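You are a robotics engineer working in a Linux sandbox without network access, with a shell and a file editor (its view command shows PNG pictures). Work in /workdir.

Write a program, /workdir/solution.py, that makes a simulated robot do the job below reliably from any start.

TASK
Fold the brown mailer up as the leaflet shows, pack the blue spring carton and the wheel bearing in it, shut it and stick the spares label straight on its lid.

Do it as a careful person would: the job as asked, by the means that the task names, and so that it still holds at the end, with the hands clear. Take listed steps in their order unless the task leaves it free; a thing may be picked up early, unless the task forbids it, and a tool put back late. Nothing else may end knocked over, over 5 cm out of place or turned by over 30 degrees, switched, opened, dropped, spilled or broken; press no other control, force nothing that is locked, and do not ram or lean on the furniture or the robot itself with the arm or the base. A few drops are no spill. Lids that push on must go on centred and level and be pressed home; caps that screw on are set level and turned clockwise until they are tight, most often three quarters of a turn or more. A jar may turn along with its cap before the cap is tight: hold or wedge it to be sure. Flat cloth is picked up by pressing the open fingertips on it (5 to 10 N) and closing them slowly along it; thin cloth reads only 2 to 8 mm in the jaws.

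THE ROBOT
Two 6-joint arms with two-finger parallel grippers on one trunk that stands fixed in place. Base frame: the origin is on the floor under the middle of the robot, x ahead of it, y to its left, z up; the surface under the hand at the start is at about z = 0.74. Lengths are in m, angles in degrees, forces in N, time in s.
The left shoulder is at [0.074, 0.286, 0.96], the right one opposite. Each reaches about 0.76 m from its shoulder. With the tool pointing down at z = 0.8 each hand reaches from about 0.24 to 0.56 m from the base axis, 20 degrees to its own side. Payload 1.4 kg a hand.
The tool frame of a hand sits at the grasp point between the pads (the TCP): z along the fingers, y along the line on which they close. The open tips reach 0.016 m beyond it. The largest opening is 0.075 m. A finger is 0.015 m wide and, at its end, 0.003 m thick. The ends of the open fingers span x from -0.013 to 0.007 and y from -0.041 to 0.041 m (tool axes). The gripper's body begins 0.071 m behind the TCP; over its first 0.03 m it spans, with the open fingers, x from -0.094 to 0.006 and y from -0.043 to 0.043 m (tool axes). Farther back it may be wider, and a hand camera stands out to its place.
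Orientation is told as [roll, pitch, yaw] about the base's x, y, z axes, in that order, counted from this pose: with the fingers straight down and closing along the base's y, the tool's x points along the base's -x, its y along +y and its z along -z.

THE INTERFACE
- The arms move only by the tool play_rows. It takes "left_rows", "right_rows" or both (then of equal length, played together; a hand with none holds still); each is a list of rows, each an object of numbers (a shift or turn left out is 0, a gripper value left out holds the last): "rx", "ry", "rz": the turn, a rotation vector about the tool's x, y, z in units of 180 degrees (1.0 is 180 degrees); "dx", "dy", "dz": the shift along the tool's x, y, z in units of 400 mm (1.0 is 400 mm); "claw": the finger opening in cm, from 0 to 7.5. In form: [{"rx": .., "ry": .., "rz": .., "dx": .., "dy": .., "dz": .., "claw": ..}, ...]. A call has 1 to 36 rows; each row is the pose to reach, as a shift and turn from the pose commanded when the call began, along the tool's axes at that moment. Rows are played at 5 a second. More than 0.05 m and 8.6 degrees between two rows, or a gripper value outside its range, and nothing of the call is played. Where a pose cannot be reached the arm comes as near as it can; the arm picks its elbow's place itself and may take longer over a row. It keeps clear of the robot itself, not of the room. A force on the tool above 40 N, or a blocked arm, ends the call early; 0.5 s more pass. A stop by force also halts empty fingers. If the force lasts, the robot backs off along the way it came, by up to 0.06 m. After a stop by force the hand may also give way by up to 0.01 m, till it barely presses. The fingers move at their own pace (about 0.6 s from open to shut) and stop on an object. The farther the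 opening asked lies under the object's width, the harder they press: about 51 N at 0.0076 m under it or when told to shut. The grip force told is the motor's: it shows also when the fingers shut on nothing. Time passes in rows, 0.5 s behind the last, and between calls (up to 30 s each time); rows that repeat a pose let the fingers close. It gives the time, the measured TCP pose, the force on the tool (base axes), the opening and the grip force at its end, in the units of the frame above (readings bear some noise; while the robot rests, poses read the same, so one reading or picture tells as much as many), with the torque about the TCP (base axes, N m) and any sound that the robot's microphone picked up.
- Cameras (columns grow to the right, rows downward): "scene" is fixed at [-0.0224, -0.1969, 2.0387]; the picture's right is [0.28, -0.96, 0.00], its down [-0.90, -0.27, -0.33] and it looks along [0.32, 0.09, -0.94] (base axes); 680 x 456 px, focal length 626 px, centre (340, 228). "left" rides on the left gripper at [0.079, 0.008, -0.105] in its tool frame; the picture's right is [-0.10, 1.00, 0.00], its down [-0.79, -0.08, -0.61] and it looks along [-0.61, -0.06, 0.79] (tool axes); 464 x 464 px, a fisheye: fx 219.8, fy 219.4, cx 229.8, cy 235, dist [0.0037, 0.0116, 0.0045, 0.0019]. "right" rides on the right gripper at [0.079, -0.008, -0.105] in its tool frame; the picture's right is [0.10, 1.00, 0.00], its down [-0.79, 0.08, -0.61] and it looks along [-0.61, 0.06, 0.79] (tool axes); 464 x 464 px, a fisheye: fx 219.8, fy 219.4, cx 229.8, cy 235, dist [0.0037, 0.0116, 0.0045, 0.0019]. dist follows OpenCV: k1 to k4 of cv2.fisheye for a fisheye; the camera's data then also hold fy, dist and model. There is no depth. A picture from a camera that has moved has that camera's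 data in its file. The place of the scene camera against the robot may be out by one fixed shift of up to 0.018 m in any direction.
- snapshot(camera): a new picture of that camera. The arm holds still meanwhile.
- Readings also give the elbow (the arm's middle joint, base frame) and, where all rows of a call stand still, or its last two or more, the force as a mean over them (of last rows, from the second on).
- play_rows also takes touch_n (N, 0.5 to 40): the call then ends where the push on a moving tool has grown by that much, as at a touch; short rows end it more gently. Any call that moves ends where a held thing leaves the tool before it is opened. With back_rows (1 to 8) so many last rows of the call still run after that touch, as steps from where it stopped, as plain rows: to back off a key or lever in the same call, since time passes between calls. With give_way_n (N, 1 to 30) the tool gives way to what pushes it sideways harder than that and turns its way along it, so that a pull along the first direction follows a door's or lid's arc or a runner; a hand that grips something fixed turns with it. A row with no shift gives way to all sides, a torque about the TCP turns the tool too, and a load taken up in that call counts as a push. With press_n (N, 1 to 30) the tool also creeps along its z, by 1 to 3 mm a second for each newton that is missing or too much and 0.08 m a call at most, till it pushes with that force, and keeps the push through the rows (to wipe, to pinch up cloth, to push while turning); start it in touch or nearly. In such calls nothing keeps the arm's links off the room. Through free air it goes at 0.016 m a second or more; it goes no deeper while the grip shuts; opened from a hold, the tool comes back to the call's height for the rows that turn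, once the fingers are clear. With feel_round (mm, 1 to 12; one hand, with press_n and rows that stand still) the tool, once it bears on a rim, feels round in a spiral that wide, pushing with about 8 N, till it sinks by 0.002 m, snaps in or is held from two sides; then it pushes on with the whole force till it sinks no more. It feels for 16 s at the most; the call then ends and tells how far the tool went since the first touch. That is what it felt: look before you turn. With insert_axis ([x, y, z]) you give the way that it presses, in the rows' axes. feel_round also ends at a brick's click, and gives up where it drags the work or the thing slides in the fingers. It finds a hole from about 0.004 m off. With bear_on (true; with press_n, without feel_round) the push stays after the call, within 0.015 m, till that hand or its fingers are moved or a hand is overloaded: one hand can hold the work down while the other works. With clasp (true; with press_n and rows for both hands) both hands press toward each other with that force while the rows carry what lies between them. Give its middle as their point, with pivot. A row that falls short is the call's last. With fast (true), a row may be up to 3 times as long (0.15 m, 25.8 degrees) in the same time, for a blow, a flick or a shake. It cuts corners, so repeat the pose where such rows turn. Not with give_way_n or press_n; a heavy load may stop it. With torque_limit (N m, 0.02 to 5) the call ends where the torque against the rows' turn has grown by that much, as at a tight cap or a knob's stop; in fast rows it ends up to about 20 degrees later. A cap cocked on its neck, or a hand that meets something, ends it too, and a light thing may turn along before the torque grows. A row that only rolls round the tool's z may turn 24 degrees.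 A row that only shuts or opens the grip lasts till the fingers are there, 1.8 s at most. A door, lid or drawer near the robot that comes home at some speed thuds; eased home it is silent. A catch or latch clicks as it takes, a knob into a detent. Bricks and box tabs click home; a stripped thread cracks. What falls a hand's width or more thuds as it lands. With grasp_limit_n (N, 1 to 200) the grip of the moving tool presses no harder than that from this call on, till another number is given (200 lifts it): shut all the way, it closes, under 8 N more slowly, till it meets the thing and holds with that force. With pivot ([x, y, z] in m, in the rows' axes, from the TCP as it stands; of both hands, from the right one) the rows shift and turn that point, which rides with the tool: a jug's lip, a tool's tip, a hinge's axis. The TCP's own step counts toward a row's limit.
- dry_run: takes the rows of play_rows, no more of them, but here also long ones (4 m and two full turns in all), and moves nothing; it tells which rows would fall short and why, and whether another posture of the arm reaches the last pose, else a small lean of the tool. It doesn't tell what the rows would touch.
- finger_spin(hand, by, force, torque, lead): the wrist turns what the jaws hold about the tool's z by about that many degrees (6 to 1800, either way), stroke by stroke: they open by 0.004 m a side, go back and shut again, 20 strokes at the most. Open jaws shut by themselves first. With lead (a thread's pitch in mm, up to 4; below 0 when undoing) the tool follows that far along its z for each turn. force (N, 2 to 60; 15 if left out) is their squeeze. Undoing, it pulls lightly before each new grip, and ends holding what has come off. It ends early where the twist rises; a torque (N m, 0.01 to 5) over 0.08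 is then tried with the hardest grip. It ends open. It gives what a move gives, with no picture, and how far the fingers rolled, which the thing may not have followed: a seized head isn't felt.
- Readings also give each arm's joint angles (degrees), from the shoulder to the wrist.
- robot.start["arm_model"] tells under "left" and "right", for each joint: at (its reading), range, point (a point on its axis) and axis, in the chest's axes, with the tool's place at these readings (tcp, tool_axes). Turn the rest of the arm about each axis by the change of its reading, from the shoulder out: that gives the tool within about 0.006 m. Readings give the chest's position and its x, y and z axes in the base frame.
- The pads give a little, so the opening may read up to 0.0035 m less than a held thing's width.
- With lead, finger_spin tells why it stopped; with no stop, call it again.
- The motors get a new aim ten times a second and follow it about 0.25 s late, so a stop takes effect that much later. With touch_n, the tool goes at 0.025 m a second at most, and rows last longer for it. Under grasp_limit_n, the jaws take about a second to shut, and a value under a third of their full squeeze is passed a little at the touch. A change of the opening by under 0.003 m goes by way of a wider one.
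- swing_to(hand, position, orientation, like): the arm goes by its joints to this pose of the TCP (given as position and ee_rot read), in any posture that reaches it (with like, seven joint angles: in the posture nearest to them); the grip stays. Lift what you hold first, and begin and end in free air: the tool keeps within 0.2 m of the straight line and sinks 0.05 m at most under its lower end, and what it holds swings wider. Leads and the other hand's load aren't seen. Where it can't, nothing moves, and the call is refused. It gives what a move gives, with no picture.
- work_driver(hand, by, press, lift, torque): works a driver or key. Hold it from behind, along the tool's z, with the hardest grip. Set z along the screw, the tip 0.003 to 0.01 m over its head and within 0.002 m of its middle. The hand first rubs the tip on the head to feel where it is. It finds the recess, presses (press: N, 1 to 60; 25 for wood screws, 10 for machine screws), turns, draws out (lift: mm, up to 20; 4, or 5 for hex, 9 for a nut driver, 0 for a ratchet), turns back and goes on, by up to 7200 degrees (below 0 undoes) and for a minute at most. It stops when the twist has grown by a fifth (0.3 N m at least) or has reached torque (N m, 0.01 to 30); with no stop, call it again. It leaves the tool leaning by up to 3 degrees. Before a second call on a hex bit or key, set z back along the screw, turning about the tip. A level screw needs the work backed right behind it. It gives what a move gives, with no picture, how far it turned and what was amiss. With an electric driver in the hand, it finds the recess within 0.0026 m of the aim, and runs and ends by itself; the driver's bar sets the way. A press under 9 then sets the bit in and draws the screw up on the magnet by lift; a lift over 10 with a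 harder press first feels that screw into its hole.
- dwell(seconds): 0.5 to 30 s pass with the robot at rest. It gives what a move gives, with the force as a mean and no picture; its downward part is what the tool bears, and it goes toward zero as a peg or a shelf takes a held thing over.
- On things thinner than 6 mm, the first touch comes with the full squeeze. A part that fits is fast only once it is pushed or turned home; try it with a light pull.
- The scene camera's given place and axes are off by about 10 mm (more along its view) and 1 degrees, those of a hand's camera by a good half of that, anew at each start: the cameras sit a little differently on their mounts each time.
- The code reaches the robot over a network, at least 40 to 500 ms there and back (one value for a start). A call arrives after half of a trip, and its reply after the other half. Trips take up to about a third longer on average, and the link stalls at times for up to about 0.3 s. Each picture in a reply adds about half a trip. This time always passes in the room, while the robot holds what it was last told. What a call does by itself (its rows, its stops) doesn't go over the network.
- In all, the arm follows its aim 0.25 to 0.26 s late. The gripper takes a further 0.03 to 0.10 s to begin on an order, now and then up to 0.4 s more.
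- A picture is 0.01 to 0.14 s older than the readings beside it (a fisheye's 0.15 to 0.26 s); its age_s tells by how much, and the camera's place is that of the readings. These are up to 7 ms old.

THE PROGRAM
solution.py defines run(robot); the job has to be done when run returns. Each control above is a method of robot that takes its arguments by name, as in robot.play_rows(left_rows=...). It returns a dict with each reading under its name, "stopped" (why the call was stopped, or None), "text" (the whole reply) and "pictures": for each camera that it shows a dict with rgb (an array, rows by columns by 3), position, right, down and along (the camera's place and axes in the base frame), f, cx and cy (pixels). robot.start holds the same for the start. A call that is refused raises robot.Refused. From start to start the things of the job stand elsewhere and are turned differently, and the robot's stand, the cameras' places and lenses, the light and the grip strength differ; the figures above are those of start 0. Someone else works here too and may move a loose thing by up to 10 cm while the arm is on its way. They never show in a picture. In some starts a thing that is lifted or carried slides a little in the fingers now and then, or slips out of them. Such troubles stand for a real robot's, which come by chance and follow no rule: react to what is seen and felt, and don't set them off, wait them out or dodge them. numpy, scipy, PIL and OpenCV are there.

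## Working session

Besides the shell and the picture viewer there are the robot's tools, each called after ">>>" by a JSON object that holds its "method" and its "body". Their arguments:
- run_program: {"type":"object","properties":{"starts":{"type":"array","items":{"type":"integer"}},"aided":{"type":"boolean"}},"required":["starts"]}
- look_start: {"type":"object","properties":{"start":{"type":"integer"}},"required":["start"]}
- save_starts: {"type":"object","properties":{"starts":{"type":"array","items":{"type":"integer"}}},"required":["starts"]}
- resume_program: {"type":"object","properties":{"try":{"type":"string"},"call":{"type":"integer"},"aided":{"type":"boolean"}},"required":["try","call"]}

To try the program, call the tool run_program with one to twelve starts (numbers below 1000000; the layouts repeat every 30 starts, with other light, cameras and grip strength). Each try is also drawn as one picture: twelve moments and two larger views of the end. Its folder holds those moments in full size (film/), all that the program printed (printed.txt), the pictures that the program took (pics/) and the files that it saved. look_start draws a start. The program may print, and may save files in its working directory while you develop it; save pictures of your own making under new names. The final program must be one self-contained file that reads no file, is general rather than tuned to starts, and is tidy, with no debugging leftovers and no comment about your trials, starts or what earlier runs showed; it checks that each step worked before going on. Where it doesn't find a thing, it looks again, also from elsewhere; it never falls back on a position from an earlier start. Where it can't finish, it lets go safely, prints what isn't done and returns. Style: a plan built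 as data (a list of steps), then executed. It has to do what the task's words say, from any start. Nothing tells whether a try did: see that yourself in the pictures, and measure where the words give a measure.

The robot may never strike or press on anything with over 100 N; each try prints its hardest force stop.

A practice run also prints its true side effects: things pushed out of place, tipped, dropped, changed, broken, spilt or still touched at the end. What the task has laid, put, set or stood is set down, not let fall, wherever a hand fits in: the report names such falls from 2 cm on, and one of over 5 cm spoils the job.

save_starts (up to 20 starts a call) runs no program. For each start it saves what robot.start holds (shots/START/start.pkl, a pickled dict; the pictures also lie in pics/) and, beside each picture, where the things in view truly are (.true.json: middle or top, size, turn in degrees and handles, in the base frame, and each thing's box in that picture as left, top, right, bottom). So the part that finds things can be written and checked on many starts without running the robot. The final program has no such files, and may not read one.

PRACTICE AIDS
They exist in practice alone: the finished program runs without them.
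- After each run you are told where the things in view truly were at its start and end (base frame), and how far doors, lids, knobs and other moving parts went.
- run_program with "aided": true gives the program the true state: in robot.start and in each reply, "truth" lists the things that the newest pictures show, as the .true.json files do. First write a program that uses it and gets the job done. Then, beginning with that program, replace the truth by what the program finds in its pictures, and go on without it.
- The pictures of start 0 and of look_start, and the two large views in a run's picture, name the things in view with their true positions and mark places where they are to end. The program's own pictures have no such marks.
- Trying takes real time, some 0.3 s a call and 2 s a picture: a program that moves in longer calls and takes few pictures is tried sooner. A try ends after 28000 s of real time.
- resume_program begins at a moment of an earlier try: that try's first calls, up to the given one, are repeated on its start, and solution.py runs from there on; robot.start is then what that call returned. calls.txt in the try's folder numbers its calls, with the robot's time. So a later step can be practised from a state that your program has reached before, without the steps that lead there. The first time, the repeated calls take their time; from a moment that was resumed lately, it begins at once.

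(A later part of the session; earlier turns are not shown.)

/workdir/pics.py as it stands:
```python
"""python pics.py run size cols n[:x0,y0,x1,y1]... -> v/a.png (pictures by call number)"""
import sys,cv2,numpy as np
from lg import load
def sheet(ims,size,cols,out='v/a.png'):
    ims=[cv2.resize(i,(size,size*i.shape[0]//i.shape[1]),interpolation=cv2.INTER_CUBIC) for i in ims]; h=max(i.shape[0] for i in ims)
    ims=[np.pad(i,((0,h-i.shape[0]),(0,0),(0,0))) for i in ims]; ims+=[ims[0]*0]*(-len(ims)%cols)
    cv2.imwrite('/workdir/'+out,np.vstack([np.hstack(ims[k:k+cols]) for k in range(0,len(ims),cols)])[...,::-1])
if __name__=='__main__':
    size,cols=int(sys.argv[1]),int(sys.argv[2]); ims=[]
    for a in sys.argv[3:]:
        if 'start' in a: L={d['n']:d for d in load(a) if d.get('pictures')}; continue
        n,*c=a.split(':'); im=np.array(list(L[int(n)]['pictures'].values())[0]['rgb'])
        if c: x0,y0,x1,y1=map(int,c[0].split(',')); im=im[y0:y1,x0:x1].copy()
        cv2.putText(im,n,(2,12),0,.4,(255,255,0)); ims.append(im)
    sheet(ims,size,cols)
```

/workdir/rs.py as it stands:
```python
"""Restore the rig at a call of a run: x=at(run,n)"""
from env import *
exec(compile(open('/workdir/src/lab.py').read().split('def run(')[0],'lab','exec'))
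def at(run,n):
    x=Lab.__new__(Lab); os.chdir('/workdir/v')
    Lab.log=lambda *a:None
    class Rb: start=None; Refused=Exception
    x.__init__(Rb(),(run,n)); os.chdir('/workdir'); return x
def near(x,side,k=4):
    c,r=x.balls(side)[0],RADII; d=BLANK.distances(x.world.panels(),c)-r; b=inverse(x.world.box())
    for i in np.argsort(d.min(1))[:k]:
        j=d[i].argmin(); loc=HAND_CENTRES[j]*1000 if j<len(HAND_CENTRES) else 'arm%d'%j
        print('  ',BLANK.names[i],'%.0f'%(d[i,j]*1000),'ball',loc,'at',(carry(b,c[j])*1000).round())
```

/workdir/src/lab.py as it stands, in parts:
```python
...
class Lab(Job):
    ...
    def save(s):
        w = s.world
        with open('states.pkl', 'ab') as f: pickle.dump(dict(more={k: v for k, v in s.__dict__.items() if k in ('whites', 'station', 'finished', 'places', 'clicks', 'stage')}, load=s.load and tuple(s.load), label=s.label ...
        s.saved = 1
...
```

```bash
cd /workdir && awk '$1>=428 && $1<=500' runs/052_start8/notes.txt | cut -c1-150 | grep -v TIGHT | head -45; for s in 3 6; do echo == $s; awk '/shut the lid/{f=1} /take the label/{f=0} f' runs/052_start$s/notes.txt | grep -v TIGHT | cut -c1-130; done
```

```text
428 look r 89 0.99 3 [0 0 1] dbox -13 7 1.2 lwt-12 liw+12 rlw-10
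429 trace R[1 75 196]g56/0F[-1 3 0] liw=87
430 trace R[0 42 189]g56/0F[-2 5 2] l=10 tf=64
431 trace R[0 29 179]g56/0F[-1 4 2] l=14 tf=75 liw=99
432 trace R[0 2 157]g56/0F[-1 2 3] bw=91 l=23 tf=83
433 look r 104 0.99 7 [1 1 1] dbox -14 8 1.2 lwt-12 rlw-10
435 look l 42 0.95 1 [-1 -1 0] dbox -13 8 1.2 lwt-12 liw+12 rlw-10
436 prop_ba L[8 134 18]g74/0F[-1 -1 2] liw=87
437 trace L[7 121 10]g74/0F[1 5 -1]
438 trace L[8 121 11]g74/0F[1 5 -1]
439 trace L[8 121 11]g74/0F[0 5 -2]
440 trace L[7 120 5]g74/0F[-3 -2 11]
441 trace R[1 -15 135]g56/0F[-1 2 3] l=37
442 look r 79 0.98 3 [-2 -1 0] dbox -12 6 0.9 lwt-12 liw+12 rlw-10
443 trace R[1 -21 128]g44/1F[1 -3 3] l=39 tf=84 liw=99 box 442 18 -87
444 trace R[2 -22 113]g44/1F[-1 -1 3] l=48 tf=93
445 look r 84 0.97 2 [-2 -4 0] dbox -9 4 0.5 lwt-12 rlw-10
446 trace R[0 -19 108]g44/2F[0 -6 3] tf=109
447 trace R[1 -15 103]g44/2F[-1 0 3] tf=118
448 look r 98 0.99 3 [-1 -1 0] dbox -9 4 0.7 lwt-12 rlw-10
449 trace R[2 -12 99]g44/1F[-2 0 2] l=45 tf=127
450 trace R[1 -6 98]g44/2F[-1 2 1] l=40 tf=131
451 trace R[0 -6 96]g44/2F[0 -1 3]
452 look r 63 0.71 3 [2 3 0] dbox -12 6 1.1 l+39 tf-17 lwt-12 rlw-10
453 press_l R[-3 -18 103]g61/5F[1 2 5] l=29 tf=113 box 429 20 -88
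454 press_l R[-5 -17 87]g60/3F[2 1 7] l=38 tf=124
455 press_l R[-5 -22 77]g60/3F[1 0 8] l=53 tf=127
456 !! stopped in the held thing left the tool; the commanded pose is now the
456 press_l R[-7 -33 94]g60/1F[1 -3 2] l=45 tf=118 box 419 20 -89
457 press_l L[11 138 58]g74/0F[1 0 -1]
458 look r 71 0.76 0 [5 24 0] dbox -13 6 1.3 l+44 tf-30 lwt-12 rlw-10
460 go R[24 -16 127]g60/0F[0 -2 -1] l=32 tf=93 box 419 14 -88
462 look s 72 0.99 3 dbox -12 11 0.6 lwt-12 liw+12
462 ## t977 shut the lid
463 look s 90 0.99 4 dbox -12 9 0.7 lwt-12 liw+12
465 look r 61 0.64 7 LOST [0 0 0] dbox -13 9 0.6 l+16 tf-28 lwt-12 liw+12 rlw-9
466 look s 44 0.98 0 dbox -13 9 0.6 l+16 tf-28 lwt-12 liw+12 rlw-9
467 trace R[0 -28 149]g56/0F[1 -2 2] l=31 tf=76 liw=87 box 422 15 -87
468 trace R[-1 -30 135]g56/0F[1 -2 2] l=44 box 439 19 -84
469 trace R[1 -22 132]g56/0F[1 -2 2] l=46 box 449 20 -81
470 trace R[1 -18 131]g56/0F[2 -3 2] box 453 20 -79
471 look r 84 0.81 71 [-8 -30 0] dbox -17 3 0.6 tf+4 lwt-12 liw+12 rlw-9
473 look l 42 0.98 8 [3 -4 0] dbox -15 6 0.3 lwt-12 liw+12 rlw-9
474 prop_ba L[7 133 13]g74/0F[2 4 -1]
475 trace L[7 128 11]g74/0F[1 4 0]
== 3
498 ## t1141 shut the lid
499 hold_do L[-53 37 193]g2/50F[0 -1 0]
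500 let_go L[-54 1 232]g56/0F[1 1 -1] bw=91 l=-1
502 look s 156 0.98 5 dbox -16 1 -0.2 l+5 tf-6
504 look r 86 0.99 2 [0 1 1] dbox -16 0 0.1 tf-4
505 trace R[1 66 199]g56/0F[-2 4 1] box 433 28 -87
506 trace R[-2 42 192]g56/0F[-1 4 2] l=7 tf=54
507 trace R[-2 28 182]g56/0F[-2 3 2] l=11 tf=67
508 trace R[-1 3 162]g56/0F[-1 3 3] l=24 tf=75
509 look r 96 0.98 7 [2 2 1] dbox -17 3 -0.1
511 look l 48 0.98 1 [0 -1 0] dbox -17 3 -0.0
512 prop_ba L[10 134 23]g74/0F[2 4 -1]
513 trace L[8 121 12]g74/0F[0 4 -2]
514 trace L[9 121 13]g74/0F[0 3 -1]
515 trace L[10 121 13]g74/0F[0 2 0]
516 trace L[8 121 6]g74/0F[-2 -3 10]
517 trace R[3 -15 135]g56/0F[0 1 3] l=39 tf=81
518 look r 69 0.99 1 [-2 -2 0] dbox -15 2 -0.2
519 trace R[1 -23 126]g44/1F[1 -4 3] tf=86
520 trace R[2 -22 114]g44/2F[-1 -1 4] l=46 tf=95
521 look r 66 0.96 1 [-4 -3 0] dbox -13 -2 -0.5
522 trace R[-1 -16 107]g44/2F[-1 -4 3] tf=114
523 trace R[-1 -17 102]g44/1F[-2 -1 3] l=50 tf=116
524 look r 68 0.99 2 [-1 -1 0] dbox -12 -2 -0.5
525 trace R[5 -20 94]g44/1F[-2 0 2] l=57 box 438 24 -81
526 trace R[5 -24 84]g44/0F[0 -2 2] l=64
527 trace R[5 -26 78]g44/1F[-1 -1 1] l=68
528 look r 63 0.98 8 [-4 -3 0] dbox -13 -0 -0.9 tf-7
529 press_l R[-2 -41 91]g60/1F[1 -1 2] l=63 tf=100
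530 press_l R[-2 -46 67]g60/0F[1 0 3] l=84 tf=94
531 press_l R[2 -52 58]g60/0F[0 1 6] l=91 tf=88 box 435 21 -81
532 press_l R[0 -54 131]g60/0F[0 0 -1]
533 press_l L[9 140 69]g74/0F[-1 -1 -1]
534 look r 84 0.99 2 [0 7 0] dbox -16 2 -0.4
537 look s 137 0.98 1
== 6
461 ## t998 shut the lid
462 hold_do L[-50 37 194]g2/58F[0 0 -1]
463 let_go L[-50 -4 232]g56/0F[0 0 -1]
465 look s 132 0.97 0 dbox -8 -4 -0.7 tf-9 rlw-8
467 look r 89 0.98 1 [0 0 1] dbox -8 -5 -0.5 tf-4 rlw-8
468 trace R[1 78 195]g56/0F[0 3 1]
469 trace R[-2 43 192]g56/0F[-1 4 2] l=9 tf=63
470 trace R[-1 28 179]g56/0F[-1 3 2] l=13 tf=75
471 trace R[-1 2 158]g56/0F[-1 3 3] bw=91 l=22 tf=83
472 look r 96 0.98 10 [3 2 0] dbox -11 -2 -0.6 rlw-8
474 look l 32 0.97 3 [-2 -2 0] dbox -10 -3 -0.6 rlw-8
475 prop_ba L[14 131 21]g74/0F[-1 -1 1]
476 trace L[13 119 12]g74/0F[0 4 -1]
477 trace L[13 119 13]g74/0F[1 3 -1]
478 trace L[13 119 13]g74/0F[1 3 -1]
479 trace L[10 120 7]g74/0F[-1 -1 10]
480 trace R[2 -14 136]g56/0F[-1 2 3] l=35 tf=86
481 look r 66 0.97 3 [-1 0 0] dbox -9 -4 -0.5 rlw-8
482 trace R[1 -21 126]g45/1F[1 -4 3] l=40
483 trace R[2 -21 112]g44/1F[-1 0 3] l=47 tf=96
484 look r 67 0.97 1 [-3 -2 0] dbox -7 -6 -0.8 rlw-8
485 trace R[0 -19 107]g44/2F[0 -4 3] tf=107
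486 trace R[0 -18 102]g44/2F[-2 -1 3] l=52 tf=112
487 look r 61 0.97 2 [-1 0 -1] dbox -7 -7 -0.5 tf-7 rlw-8
488 trace R[0 -21 96]g44/2F[-2 -2 3] l=56 tf=114
489 trace R[2 -24 87]g44/1F[-1 -2 2] l=60 box 415 39 -81
490 trace R[2 -25 81]g44/1F[0 -3 2] l=64 tf=116
491 look r 65 0.98 3 [0 0 0] dbox -8 -7 -1.0 tf-5 rlw-8
492 press_l R[-4 -40 87]g61/0F[0 -1 3] l=66 tf=101
493 press_l R[-3 -45 61]g61/0F[0 1 3] l=89 tf=90
494 press_l R[-1 -48 58]g61/0F[0 0 6] l=91 tf=88
495 press_l R[0 -51 126]g61/0F[0 1 -1]
496 press_l L[14 137 68]g74/0F[0 0 0]
497 look r 83 0.99 2 [4 2 0] dbox -10 -2 -1.2 rlw-8
500 look s 114 0.99 3
```

```bash
cd /workdir && cat src/spots.py | sed -n 1,269p | grep -n "def \|^[A-Z_]* *[,=]" ; sed -n '/^def straddling/,/^def backing/p;/^def backing/,/^$/p;/^def on_lid/,/^$/p' src/spots.py; cat src/mailer.py | head -75
```

```text
7:LENGTH = {"front wall": 59.0, "tuck flap": 54.0, "left inner wall": 57.8, "right inner wall": 57.8}
8:SCOOP_LEAN, SCOOP_GAP, DEEP, UPRIGHT = 52.0, 30.0, 30.0, 88.0
9:LOWEST = 90 - SCOOP_LEAN
10:FLAP_BEND, TUCK_DEPTH, TUCK_GAP, BACKING = 104.0, 32.0, 44.0, 26.0
11:ROLLED, SPRUNG, PINCH_HEIGHT = (90, 80, 99), (51, 55, 62), 21.0
12:SKIN = np.array([(x, finger * (3 + 0.25 * s), 16 - s) for s in range(0, 76, 2) for finger in (-1, 0, 1)
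14:PACK_PITCH, ITEM_SQUEEZE, RAISED = -35.0, 30, 20.0
15:PACKED = {"carton": -0.029, "bearing": 0.031}
16:LABEL_PLACE = (0.017, 0.0, 0.0622)
19:def settled(angle):
24:def raised(pose, millimetres):
28:def assuming(spots, folds):
40:    def __init__(self, box, stance):
46:    def spot(self, u, z, lean=0.0, finger=0, gap=0.0, push=(0, 0), claw=None, folds=None, touch=None):
55:    def on(self, angle, radius=DEEP, press=0.0, claw=None, folds=None):
61:    def prising(self, height, roll, gap, press=0.0, claw=None):
64:    def scooping(self, inside, height, push=0.0):
67:    def pick_up_path(self):
71:    def bend_path(self, first, last):
75:def handle(box, stance, wall=UPRIGHT, push=(0, 0), lag=None, lid=0.0, back=0.0, claw=None, flap=None):
86:def holding(box, stance, press=0.0, wall=UPRIGHT):
95:def side_panels(side):
99:def shapes(name):
108:def astride(box, stance, back=0.0, press=0.0, claw=None):
115:def floor_finger(box, yaw, pitch, along, height, press=0.0):
122:def sweeping(world, box, name, stick, angle, off=0.0, push=0.0, folds=None):
139:STICKS = {"front ear": [Stick(-35, 0, 28, -80, 127, -85)],
145:def tipped(box, side, angle):
153:    def __init__(self, box, side, pitch=-34):
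157:    def spot(self, u, z, lean, finger, gap, folds, push=(0, 0), claw=None):
161:    def under(self, angle, flap, radius=104.0, push=1.2):
166:    def behind(self, angle, back=0.0):
172:    def opening(self):
176:    def over(self):
181:    def down(self, press=3.0):
185:    def shutting(self, rise):
189:    def seating(self, rise, claw, press=0.0):
192:    def leaving(self):
198:    def topping(self, height, press=0.0):
202:    def outline(self):
206:def straddling(box, stance, wall, lid, flap, gap=TUCK_GAP, axis=None, off=0.0):
225:def on_lid(box, stance, lid, axis, gap, height=0.0, press=0.0):
234:def backing(box, stance, off=0.0, height=0.0, press=0.0):
239:def dabbing(label, yaw, x, y, height, press=0.0):
245:def grip_on(name, yaw, pitch, short=0.0, roll=0.0):
255:    def __init__(self, label, stance):
260:    def taking(self, lean):
266:    def laying(self, lean):
def straddling(box, stance, wall, lid, flap, gap=TUCK_GAP, axis=None, off=0.0):
    """The front fingertip on the outside of the tuck flap, pushing as its crease and the lid's need it.

    Unless the fingers' angle is given (as axis, 90 being upright), the back fingertip lies on the lid.
    """
    up, along, over = (np.array(cos_sin(a)) for a in (wall, wall + lid, wall + lid + flap))
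    outward, top = np.array([over[1], -over[0]]), np.array([along[1], -along[0]])
    corner = (0, 1.5) + 59.2 * up + 109.3 * along
    tip = corner + TUCK_DEPTH * over + (1.5 + off) * outward
    if axis is None:
        axis = wall + lid - 90 + np.degrees(np.arcsin(((corner - tip) @ top + 1.5) / gap))
    tip += 3 * max(np.dot(cos_sin(axis + 90), -outward), 0) * outward
    bent, leaning = 3.5 * max(flap - settled(FLAP_BEND), 0), 150 * min(lid / 9, 1) + 0.4 * lid
    cos, sin = cos_sin(flap)
    push = -bent / TUCK_DEPTH * outward + (leaning - bent * (1 + 109.3 * cos / TUCK_DEPTH)) / (109.3 * sin) * over
    return Site(box, stance).spot(*tip, 90 - axis, -1, gap, push * (off == 0), gap,
                                  {"back wall": wall, "lid": lid, "tuck flap": flap}, ("tuck flap", "lid"))


def on_lid(box, stance, lid, axis, gap, height=0.0, press=0.0):
def on_lid(box, stance, lid, axis, gap, height=0.0, press=0.0):
    """The back fingertip on the front of the lid, whose flap is in the mailer."""
    """The back fingertip on the front of the lid, whose flap is in the mailer."""
    cos, sin = cos_sin(lid)
    cos, sin = cos_sin(lid)
    u, z = (-80 * sin + (1.5 + height) * cos, 60.7 + 80 * cos + (1.5 + height) * sin)
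    u, z = (-80 * sin + (1.5 + height) * cos, 60.7 + 80 * cos + (1.5 + height) * sin)
    return Site(box, stance).spot(u, z, 90 - axis, 1, gap, (-press * cos, -press * sin), gap,
    return Site(box, stance).spot(u, z, 90 - axis, 1, gap, (-press * cos, -press * sin), gap,
                                  {"back wall": 90, "lid": lid, "tuck flap": np.interp(lid, (70, 90), (97, 88))},
                                  {"back wall": 90, "lid": lid, "tuck flap": np.interp(lid, (70, 90), (97, 88))},
                                  ("tuck flap", "lid"))
                                  ("tuck flap", "lid"))



def backing(box, stance, off=0.0, height=0.0, press=0.0):
def backing(box, stance, off=0.0, height=0.0, press=0.0):
    """The open hand behind the back wall, with its fingertips on the table."""
    return Site(box, stance).spot(BACKING + off, height, -2, -1, 74, (0, -press), 74, touch=("back wall", "lid"))



# -------------------------------------------------------------- the mailer

CARD = 0.003


def both_halves(half):
    return half + [(-x, y) for x, y in half[::-1]]


def die_line():
    """Each panel of the blank: parent, a point on its crease, the way it runs, outline (mm).

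    The mailer's own frame: x to its right, y toward its lid, z up from under its floor.
    """
    panels = {
        "floor": (None, (0, 0), (0, 1), both_halves([(93.3, -56.5), (93.3, 56.5)])),
        "front wall": ("floor", (0, -56.5), (0, -1), both_halves(
            [(3, -106.5), (8, -110.5), (10, -115.5), (90, -115.5), (90, -56.5)])),
        "back wall": ("floor", (0, 56.5), (0, 1), both_halves([(90, 56.5), (90, 115.7)])),
        "lid": ("back wall", (0, 115.7), (0, 1), both_halves([(82, 115.7), (82, 225)])),
        "tuck flap": ("lid", (0, 225), (0, 1), both_halves([(77, 225), (77, 260), (72, 273), (60, 279)])),
    }
    ear = [(90, 60), (139, 61), (142, 64), (142, 99), (118, 111.5), (90, 113)]
    inner = [(159.2, 53.4), (217, 52), (217, 41), (221.5, 40), (221.5, 20), (217, 19)]
    sides = {
        "front ear": ("front wall", (90, -85), [(x, -y) for x, y in ear]),
        "back ear": ("back wall", (90, 85), ear),
        "outer wall": ("floor", (93.3, 0), [(93.3, -58), (152.4, -58), (152.4, 58), (93.3, 58)]),
        "wall top": ("outer wall", (152.4, 0), [(152.4, -53.5), (159.2, -53.4), (159.2, 53.4), (152.4, 53.5)]),
        "inner wall": ("wall top", (159.2, 0), inner + [(x, -y) for x, y in inner[::-1]]),
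        "lid wing": ("lid", (82, 170), [(82, 118), (100, 126), (118, 143), (132, 168), (132, 203), (82, 219)]),
    }
    for side, sign in (("left", -1), ("right", 1)):
        for name, (parent, (x, y), outline) in sides.items():
            parent = f"{side} {parent}" if parent in sides else parent
            panels[f"{side} {name}"] = (parent, (sign * x, y), (sign, 0), [(sign * a, b) for a, b in outline])
    return panels


class Blank:
    """The mailer as panels on creases, with points along the panels' edges."""

    def __init__(self):
        panels = die_line()
        self.names = list(panels)
        self.index = {name: k for k, name in enumerate(self.names)}
        self.parents = [self.index.get(p[0]) for p in panels.values()]
        self.pivots = np.array([(*p[1], 1.5) for p in panels.values()]) / 1000
        self.runs = np.array([(*p[2], 0.0) for p in panels.values()])
        self.axes = np.cross(self.runs, UP)
        self.outlines = [np.array(p[3], float) / 1000 for p in panels.values()]
        self.moved_by = np.eye(len(panels), dtype=bool)
        for k, parent in enumerate(self.parents):
            if parent is not None:
                self.moved_by[k] |= self.moved_by[parent]
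        self.chart = np.full((1201, 1201), -1, np.int32)
        for k, outline in enumerate(self.outlines):
            cv2.fillPoly(self.chart, [np.round(outline * 2000 + 600).astype(np.int32)], k)
        hulls = [ConvexHull(outline).equations for outline in self.outlines]
        self.hulls = np.array([np.resize(hull, (max(map(len, hulls)), 3)) for hull in hulls])
        edges = [(k, *e) for k, outline in enumerate(self.outlines) for e in self.along(outline)]
        self.owner = np.array([e[0] for e in edges])
        self.points = np.array([e[1] for e in edges])
        self.normals = np.array([e[2] for e in edges])
        self.neighbour = self.panel_at(self.points + 0.0008 * self.normals)

    @staticmethod
    def along(outline, step=0.005):
        after = np.roll(outline, -1, 0)
        sense = np.sign((outline[:, 0] * after[:, 1] - outline[:, 1] * after[:, 0]).sum())
        for a, b in zip(outline, after):
            count = int(np.linalg.norm(b - a) / step)
            way = unit(b - a)
```

```bash
cd /workdir && cat src/rig.py && sed -n 32,120p src/spots.py
```

```text
# ---------------------------------------------------------- moving the hands

class Spot:
    """Where a hand is to be, what it pushes with there, how far it is open, and how the mailer then is."""

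    def __init__(self, pose, point=(0, 0, TIP), force=(0, 0, 0), claw=None, box=None, folds=None, touch=()):
        self.pose, self.point, self.force = pose, np.asarray(point, float), np.asarray(force, float)
        self.claw, self.box, self.folds, self.touch = claw, box, folds or {}, touch


def other(side):
    return SIDES[1 - SIDES.index(side)]


class Rig:
    """The two arms and the cameras, commanded in true places."""

    def __init__(self, robot):
        self.robot, self.reply = robot, robot.start
        self.world = World(robot.start)
        self.aim = {s: self.joints(s) for s in SIDES}
        self.things, self.clicks = {}, 0
        self.whites = {camera: np.full(3, 255.0) for camera in robot.start["pictures"]}
        self.holder = self.held_box = self.load = self.station = self.label = None
        self.finished, self.places = set(), {}

    def joints(self, side):
        return self.world.chains[side].solve(tool_reading(self.reply, side))

    def tool(self, side):
        return self.world.true_tool(side, self.joints(side))

    def gap(self, side):
        return self.reply[side + "_finger_gap"]

    def squeeze(self, side):
        return self.reply[side + "_gripper_force"]

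    def command(self, side, spot, q=None):
        """Joint aims that put the hand on the spot, leaning into the spot's force."""
        q = self.world.readings_for(side, spot.pose) if q is None else q
        wrench = np.r_[spot.force, np.cross(spot.pose[:3, :3] @ spot.point, spot.force)]
        return q + np.degrees(self.world.chains[side].jacobian(q)[1].T @ wrench / STIFFNESS)

    def balls(self, side, q=None, gap=None, aim=None):
        """An arm's balls where they truly are, and where the robot's own guard takes them to be."""
        chain, gap = self.world.chains[side], self.gap(side) if gap is None else gap
        q, aim = (self.joints(side), self.aim[side]) if q is None else (q, q if aim is None else aim)
        return arm_balls(chain, q, self.world.true_tool(side, q), gap), arm_balls(chain, aim, chain.forward(aim), gap)

    def room(self, balls, mate, panels, touch=None):
        """The least distance from an arm to anything else, and to what.

        At work (touch names the panels that the fingers may meet) the table and the fingers need less of it.
        """
        centres = balls[0]
        card, table = BLANK.distances(panels, centres) - RADII, centres[:, 2] - RADII - TABLE
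        if touch is not None:
            lying = panels[:, 2, 2] > 0.995
            card += 0.012 * (lying[:, None] | IS_FINGER)
            card[np.outer(lying | [name in touch for name in BLANK.names], IS_FINGER)] = 1.0
            table = table[~IS_FINGER] + 0.012
        gaps = dict(zip(BLANK.names, card.min(1)), table=table.min(), trunk=min((trunk_distance(c) - RADII)[:-4].min() for c in balls))
        gaps.update({b.name: (b.distance(centres) - RADII + 0.012 * IS_FINGER * (b.name in (touch or ()))).min()
                     for b in self.things.values()})
        if mate is not None:
            gaps["other arm"] = min((cdist(own, others) - radii[:, None] - radii).min()
                                    for own, others, radii in zip(balls, mate, (RADII + 0.002, WIDE_RADII)))
        return min((gap, name) for name, gap in gaps.items())

    def reach(self, side, spot):
        """How well the joints allow a spot, a degree counting as 2 mm, and what limits it."""
        chain, q = self.world.chains[side], self.world.readings_for(side, spot.pose)
        aim = self.command(side, spot, q) if spot.force.any() else q
        slack = np.minimum(chain.slack(q), chain.slack(aim)) - (0, 0, 12, 0, 10, 0)
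        stretch = min(chain.spare(q), chain.spare(aim)) - 0.007
        return min((slack.min() * 0.002, f"joint {slack.argmin() + 1}"), (stretch, "full stretch")), q, aim

    def margin(self, side, spots, mate=None, least=-1.0):
        """How well a hand can work at these spots (m of room), and what limits it; gives up below least."""
        worst, gap, chain, postures = (1.0, ""), 0.03, self.world.chains[side], []
        for spot in spots:
            limit, q, aim = self.reach(side, spot)
            worst = min(worst, limit)
            postures.append((q, aim))
            if worst[0] < least:
                return worst
        for spot, (q, aim) in zip(spots, postures):
            gap = gap if spot.claw is None else spot.claw
            panels = self.world.supposing(spot.box, spot.folds)
            worst = min(worst, self.room(self.balls(side, q, gap, aim), mate, panels, spot.touch),
                        ((0.115 - apart(chain.forward(q), chain.forward(aim))[0]) / 2, "softness"))
            if worst[0] < least:
                break
        return worst

    def rows(self, side, aims, step, swing, by_joints=False):
        """Rows through joint aims (each with its opening), at most step (m) and swing (degrees) apart."""
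        chain, q, out = self.world.chains[side], self.aim[side], []
        for goal, claw in aims:
            goal = np.clip(goal, chain.limits[:, 0] + 1, chain.limits[:, 1] - 1)
            pose, end = chain.forward(q), chain.forward(goal)
            count = max(1, int(np.ceil(max(np.divide(apart(pose, end), (step, swing))))))
            while True:
                shares = np.arange(1, count + 1) / count
                poses = [chain.forward(q + s * (goal - q)) if by_joints else blend(pose, end, s) for s in shares]
                if all(d < min(0.049, 1.2 * step) and a < 8.4 for d, a in map(apart, [pose] + poses, poses)):
                    break
                count += 1
            out += [(p, claw) for p in poses]
            q = goal
        return out

    def play(self, paths, rest=1, **options):
        """Play rows for one hand or both; tells whether all of them were reached."""
        count = max(map(len, paths.values())) + rest
        paths = {s: rows + rows[-1:] * (count - len(rows)) for s, rows in paths.items()}
        for first in range(0, count, 36):
            call = {}
            for side, rows in paths.items():
                call[side + "_rows"] = []
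                for pose, claw in rows[first:first + 36]:
                    change = inverse(self.world.chains[side].forward(self.aim[side])) @ pose
                    values = (*change[:3, 3] / 0.4, *rotvec(change[:3, :3]) / np.pi)
                    row = dict(zip(("dx", "dy", "dz", "rx", "ry", "rz"), map(float, values)))
                    call[side + "_rows"].append(row if claw is None else {**row, "claw": float(claw) * 100})
            aims = {s: self.world.chains[s].solve(rows[first:first + 36][-1][0]) for s, rows in paths.items()}
            if not self.heed(self.robot.play_rows(**call, **options), aims):
                return False
        return True

    def heed(self, reply, aims):
        """Take in a reply. A stop makes both hands forget their aims, so the one that stood still gets its own back."""
        still = {s: q for s, q in self.aim.items() if s not in aims}
        short = [s for s in SIDES if reply["stopped"] or any(k.startswith(s + " hand out of reach") for k in reply)]
        self.reply, self.clicks = reply, self.clicks + reply.get("heard", "").count("click")
        self.aim.update({**aims, **{s: self.joints(s) for s in short}})
        if reply["stopped"] and len(still) == 1 and self.holder and self.holder.side in still:
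            self.play({s: self.rows(s, [(q, None)], 0.02, 5) for s, q in still.items()}, 0)
        return not short

    def dwell(self, seconds):
        self.heed(self.robot.dwell(seconds=seconds), {})

    def path(self, side, spots, step=0.03, swing=7.0):
        return self.rows(side, [(self.command(side, s), s.claw) for s in spots], step, swing)

    def move(self, side, spots, step=0.03, swing=7.0, rest=1, **options):
        return self.play({side: self.path(side, spots, step, swing)}, rest, **options)

    def trace(self, side, spots, lead=(0, 0, 0)):
        """Go through spots one by one, aiming ahead by a lead that grows with how far the hand falls short."""
        for spot in spots:
            ahead = copy(spot)
            ahead.pose = frame(None, lead) @ spot.pose
            self.move(side, [ahead], 0.006, 3, 2)
            lead = np.clip(lead + 0.6 * (carry(spot.pose, spot.point) - carry(self.tool(side), spot.point)), -0.01, 0.01)
        return lead

    def route(self, side, goal, gap, clear):
        """Joint postures that lead a hand through free air to the goal, or None."""
        chain, start = self.world.chains[side], self.joints(side)
        mate, panels = self.balls(other(side)), self.world.panels()

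        def room(q):
            return self.room(self.balls(side, q, gap), mate, panels)[0]

        ends = [(chain.forward(q), room(q)) for q in (start, goal)]

        def free(a, b):
            for share in np.linspace(0, 1, int(np.abs(b - a).max() / 3) + 2)[1:]:
                q = a + share * (b - a)
                need = min(clear, *(r - 0.002 + 0.25 * apart(pose, chain.forward(q))[0] for pose, r in ends))
                if room(q) < need:
                    return False
            return True

        def lifted(q, lift, draw, aside=0.0):
            pose = chain.forward(q)
            q = chain.solve(frame(None, (0, -SIGN[side] * aside, lift) - draw * pose[:3, 2]) @ pose)
            return np.clip(q, chain.limits[:, 0] + 4, chain.limits[:, 1] - 4)

        if free(start, goal):
            return [goal]
        ways = [*product((0.0, 0.04, 0.09, 0.16, 0.24), (0.0, 0.05, 0.11)), (0.0, 0.0, 0.1), (0.04, 0.0, 0.1)]
        outs = [q for q in (lifted(start, *w) for w in ways) if free(start, q)]
        ins = [q for q in (lifted(goal, *w) for w in ways) if free(q, goal)]
        home = chain.solve(parking(side))
        for via in ([], [lifted((start + home) / 2, 0.1, 0)], [home]):
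            for legs in sorted(([a, *via, b] for a in outs for b in ins),
                               key=lambda legs: np.abs(np.diff([start, *legs, goal], axis=0)).sum())[:60]:
                if all(map(free, legs, legs[1:])):
                    return legs + [goal]
        return None

    def travel(self, side, spot, rest=2, **options):
        """Take a hand to a spot through free air."""
        gap = max(self.gap(side), spot.claw or 0)
        for clear in (0.03, 0.014, 0.005):
            legs = self.route(side, self.command(side, spot), gap, clear)
            if legs:
                return self.play({side: self.rows(side, [(q, spot.claw) for q in legs], 0.04, 8.0, True)}, rest, **options)
        return False

    def shoot(self, camera):
        shot = Shot(self.robot.snapshot(camera=camera)["pictures"][camera], camera, self.world)
        self.world.arrive(shot)
        return self.prepare(shot)

    def prepare(self, shot):
        """Give a picture its true place and its white, and rule out the arms in it."""
        shot.pose = self.world.camera(shot)
        for side in SIDES:
            chain, (centres, _) = self.world.chains[side], self.balls(side)
            shot.hide(centres, RADII + (0.001 if side == shot.camera else 0.01))
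            shot.hide(np.linspace(centres[-1], chain.points[1], 7), np.full(7, 0.055))
        if self.whites[shot.camera].max() > 240:
            self.whites[shot.camera] = min(self.whites[shot.camera], shot.table_colour(), key=np.sum)
        shot.balance(self.whites[shot.camera])
        return shot


def parking(side):
    return frame(attitude(-40 * SIGN[side], -15, 0), (0.33, -0.5 * SIGN[side], 0.96))


class Site:
    """Spots at a crease that lies on the table: u outward from it and z up, in mm.

    The stance tells which finger is the outer one, how the hand is pitched and where along the crease it works.
    """

    def __init__(self, box, stance):
        k = BLANK.index[stance.name]
        self.box, self.stance = box, stance
        across = stance.flip * BLANK.runs[k]
        self.frame = box @ frame(np.c_[np.cross(across, UP), across, UP], BLANK.pivots[k] * (1, 1, 0))

    def spot(self, u, z, lean=0.0, finger=0, gap=0.0, push=(0, 0), claw=None, folds=None, touch=None):
        """The middle of the fingertips, or the outer (1) or inner (-1) one, at u and z."""
        flip, pitch, along = self.stance[2:5]
        axes = turn((1, 0, 0), -flip * lean) @ attitude(pitch=pitch)
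        point = np.array([0.004, flip * finger * gap / 2000, TIP])
        pose = self.frame @ frame(axes, np.array([along, flip * u, z]) / 1000 - axes @ point)
        return Spot(pose, point, self.frame[:3, :3] @ (0, flip * push[0], push[1]),
                    None if claw is None else claw / 1000, self.box, folds, touch or (self.stance.name,))

    def on(self, angle, radius=DEEP, press=0.0, claw=None, folds=None):
        """The fingers along the flap as it stands at this angle."""
        cos, sin = cos_sin(angle)
        return self.spot(radius * cos, 1.5 + radius * sin, 90 - angle, push=(0, -press), claw=claw,
                         folds={self.stance.name: angle} if folds is None else folds)

    def prising(self, height, roll, gap, press=0.0, claw=None):
        return self.spot(LENGTH[self.stance.name] - 68, 3 + height, -roll, -1, gap, (0, -press), claw)

    def scooping(self, inside, height, push=0.0):
        return self.spot(LENGTH[self.stance.name] - inside, height, SCOOP_LEAN, 1, SCOOP_GAP, (-push, 0), SCOOP_GAP)

    def pick_up_path(self):
        return [self.prising(0, -3.5, 74, 21, 74), self.prising(0, 17, 60, 20, 60), self.scooping(-14, 4),
                self.scooping(14, 4), self.on(70, 45, 4, 3)]

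    def bend_path(self, first, last):
        return [self.on(first, 72, claw=SCOOP_GAP)] + [self.on(a, press=4, claw=3) for a in steps(first, last, 35)]


def handle(box, stance, wall=UPRIGHT, push=(0, 0), lag=None, lid=0.0, back=0.0, claw=None, flap=None):
    """The tuck flap between the fingers, with the back wall at this angle and the hand lag degrees further round."""
    lag = stance.lag if lag is None else lag
    flap = lag if flap is None else flap
    links = ((59.2, wall), (109.3, wall + lid), (DEEP, wall + lid + flap), (back, wall + lid + lag))
    u, z = sum(length * np.array(cos_sin(angle)) for length, angle in links)
    return Site(box, stance._replace(name="back wall")).spot(
        u, 1.5 + z, 90 - wall - lid - lag, push=push, claw=claw,
        folds={"back wall": wall, "lid": lid, "tuck flap": flap}, touch=("tuck flap",))


def holding(box, stance, press=0.0, wall=UPRIGHT):
    """A hand that has the mailer by its front wall, by its tuck flap or by a finished side wall."""
    if stance.name == "front wall":
        return Site(box, stance).on(wall, press=press)
    if stance.name == "tuck flap":
        return handle(box, stance, wall, (0, -press))
    return astride(box, stance, 0, press)


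def side_panels(side):
    return [f"{side} {n}" for n in ("outer wall", "wall top", "inner wall", "front ear", "back ear")]


def shapes(name):
    """The angles at which a panel may be found; for a side wall, those of all its three parts."""
    if not name.endswith("outer wall"):
        ajar = [{"lid": angle, "tuck flap": 48} for angle in range(21, 71, 7) if name == "lid"]
        return [{name: angle} for angle in range(0, 106, 7)] + ajar
    straight = [(angle, 0, 0) for angle in range(0, 60, 7)]
    return [dict(zip(side_panels(name.split()[0]), shape)) for shape in (*straight, (48, 30, 15), SPRUNG, ROLLED)]


def astride(box, stance, back=0.0, press=0.0, claw=None):
    """The fingers on both sides of a finished side wall, or drawn back from there."""
    spot = Site(box, stance).spot(-3.4, DEEP, push=(0, -press), claw=claw, touch=side_panels(stance.name.split()[0]))
    spot.pose = spot.pose @ frame(None, (0, 0, -back / 1000))
    return spot


def floor_finger(box, yaw, pitch, along, height, press=0.0):
    """The shut fingers over the middle of the floor, pointing down and toward the lid."""
    axes, point = attitude(90 + yaw, pitch), np.array([0.004, 0, TIP])
    pose = box @ frame(axes, np.array([along, -6 - 0.6 * max(height - 16, 0), height]) / 1000 - axes @ point)
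    return Spot(pose, point, -press * UP, 0.0, box, None, ("floor",))
```

```bash
cd /workdir && python ov.py 460 3 052_start2 412 417 426 && cp v/a.png v/b.png && python ov.py 460 3 052_start14 415 418 422 && python - <<'E'
from PIL import Image
a=Image.open('v/b.png');b=Image.open('v/a.png');c=Image.new('RGB',(a.width,a.height*2));c.paste(a,(0,0));c.paste(b,(0,a.height));c.save('v/a.png')
E
```

```text
(no output)
```

View /workdir/v/a.png

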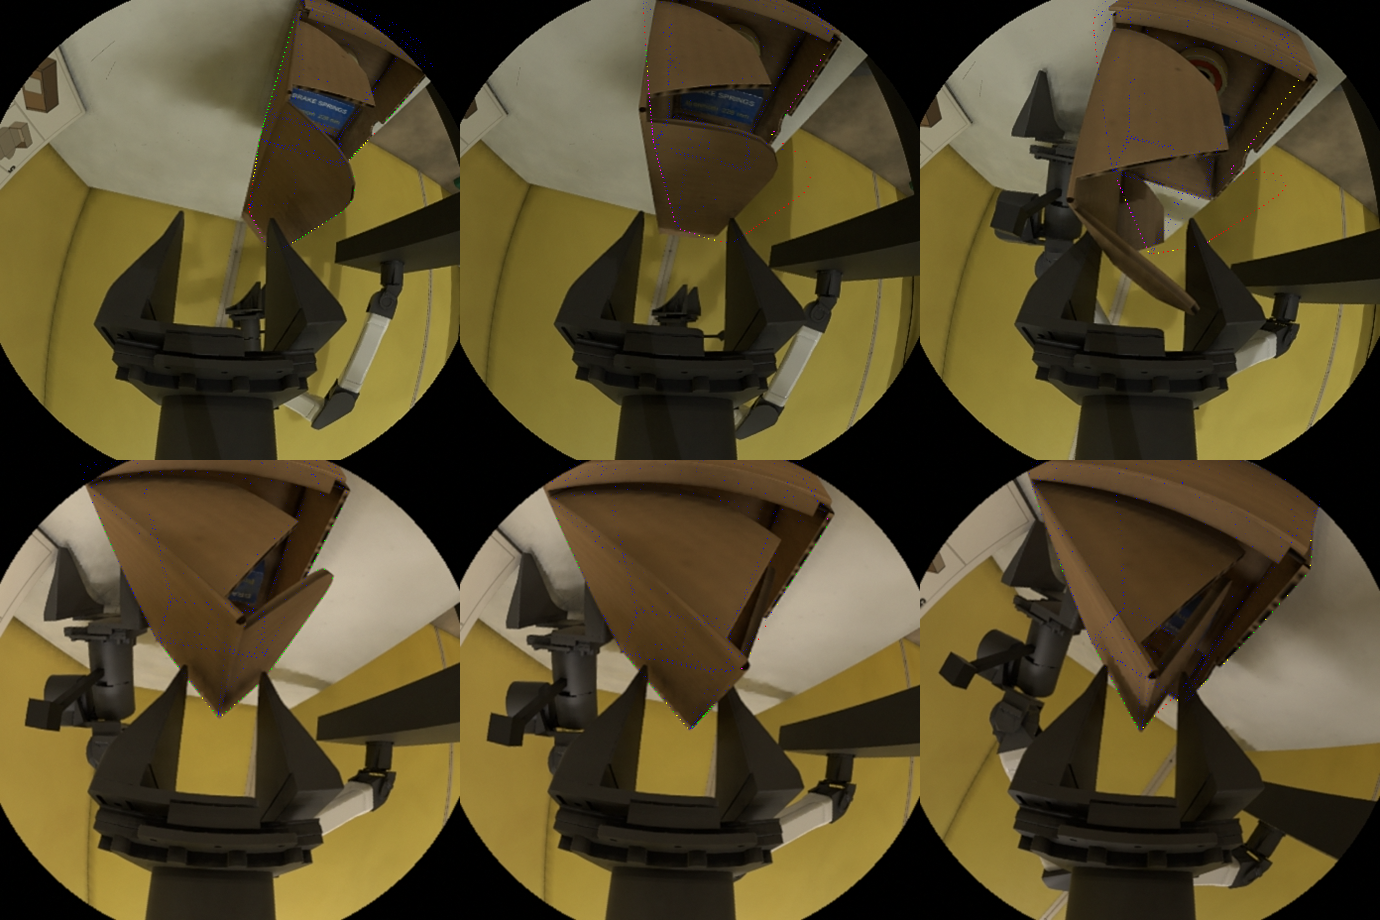

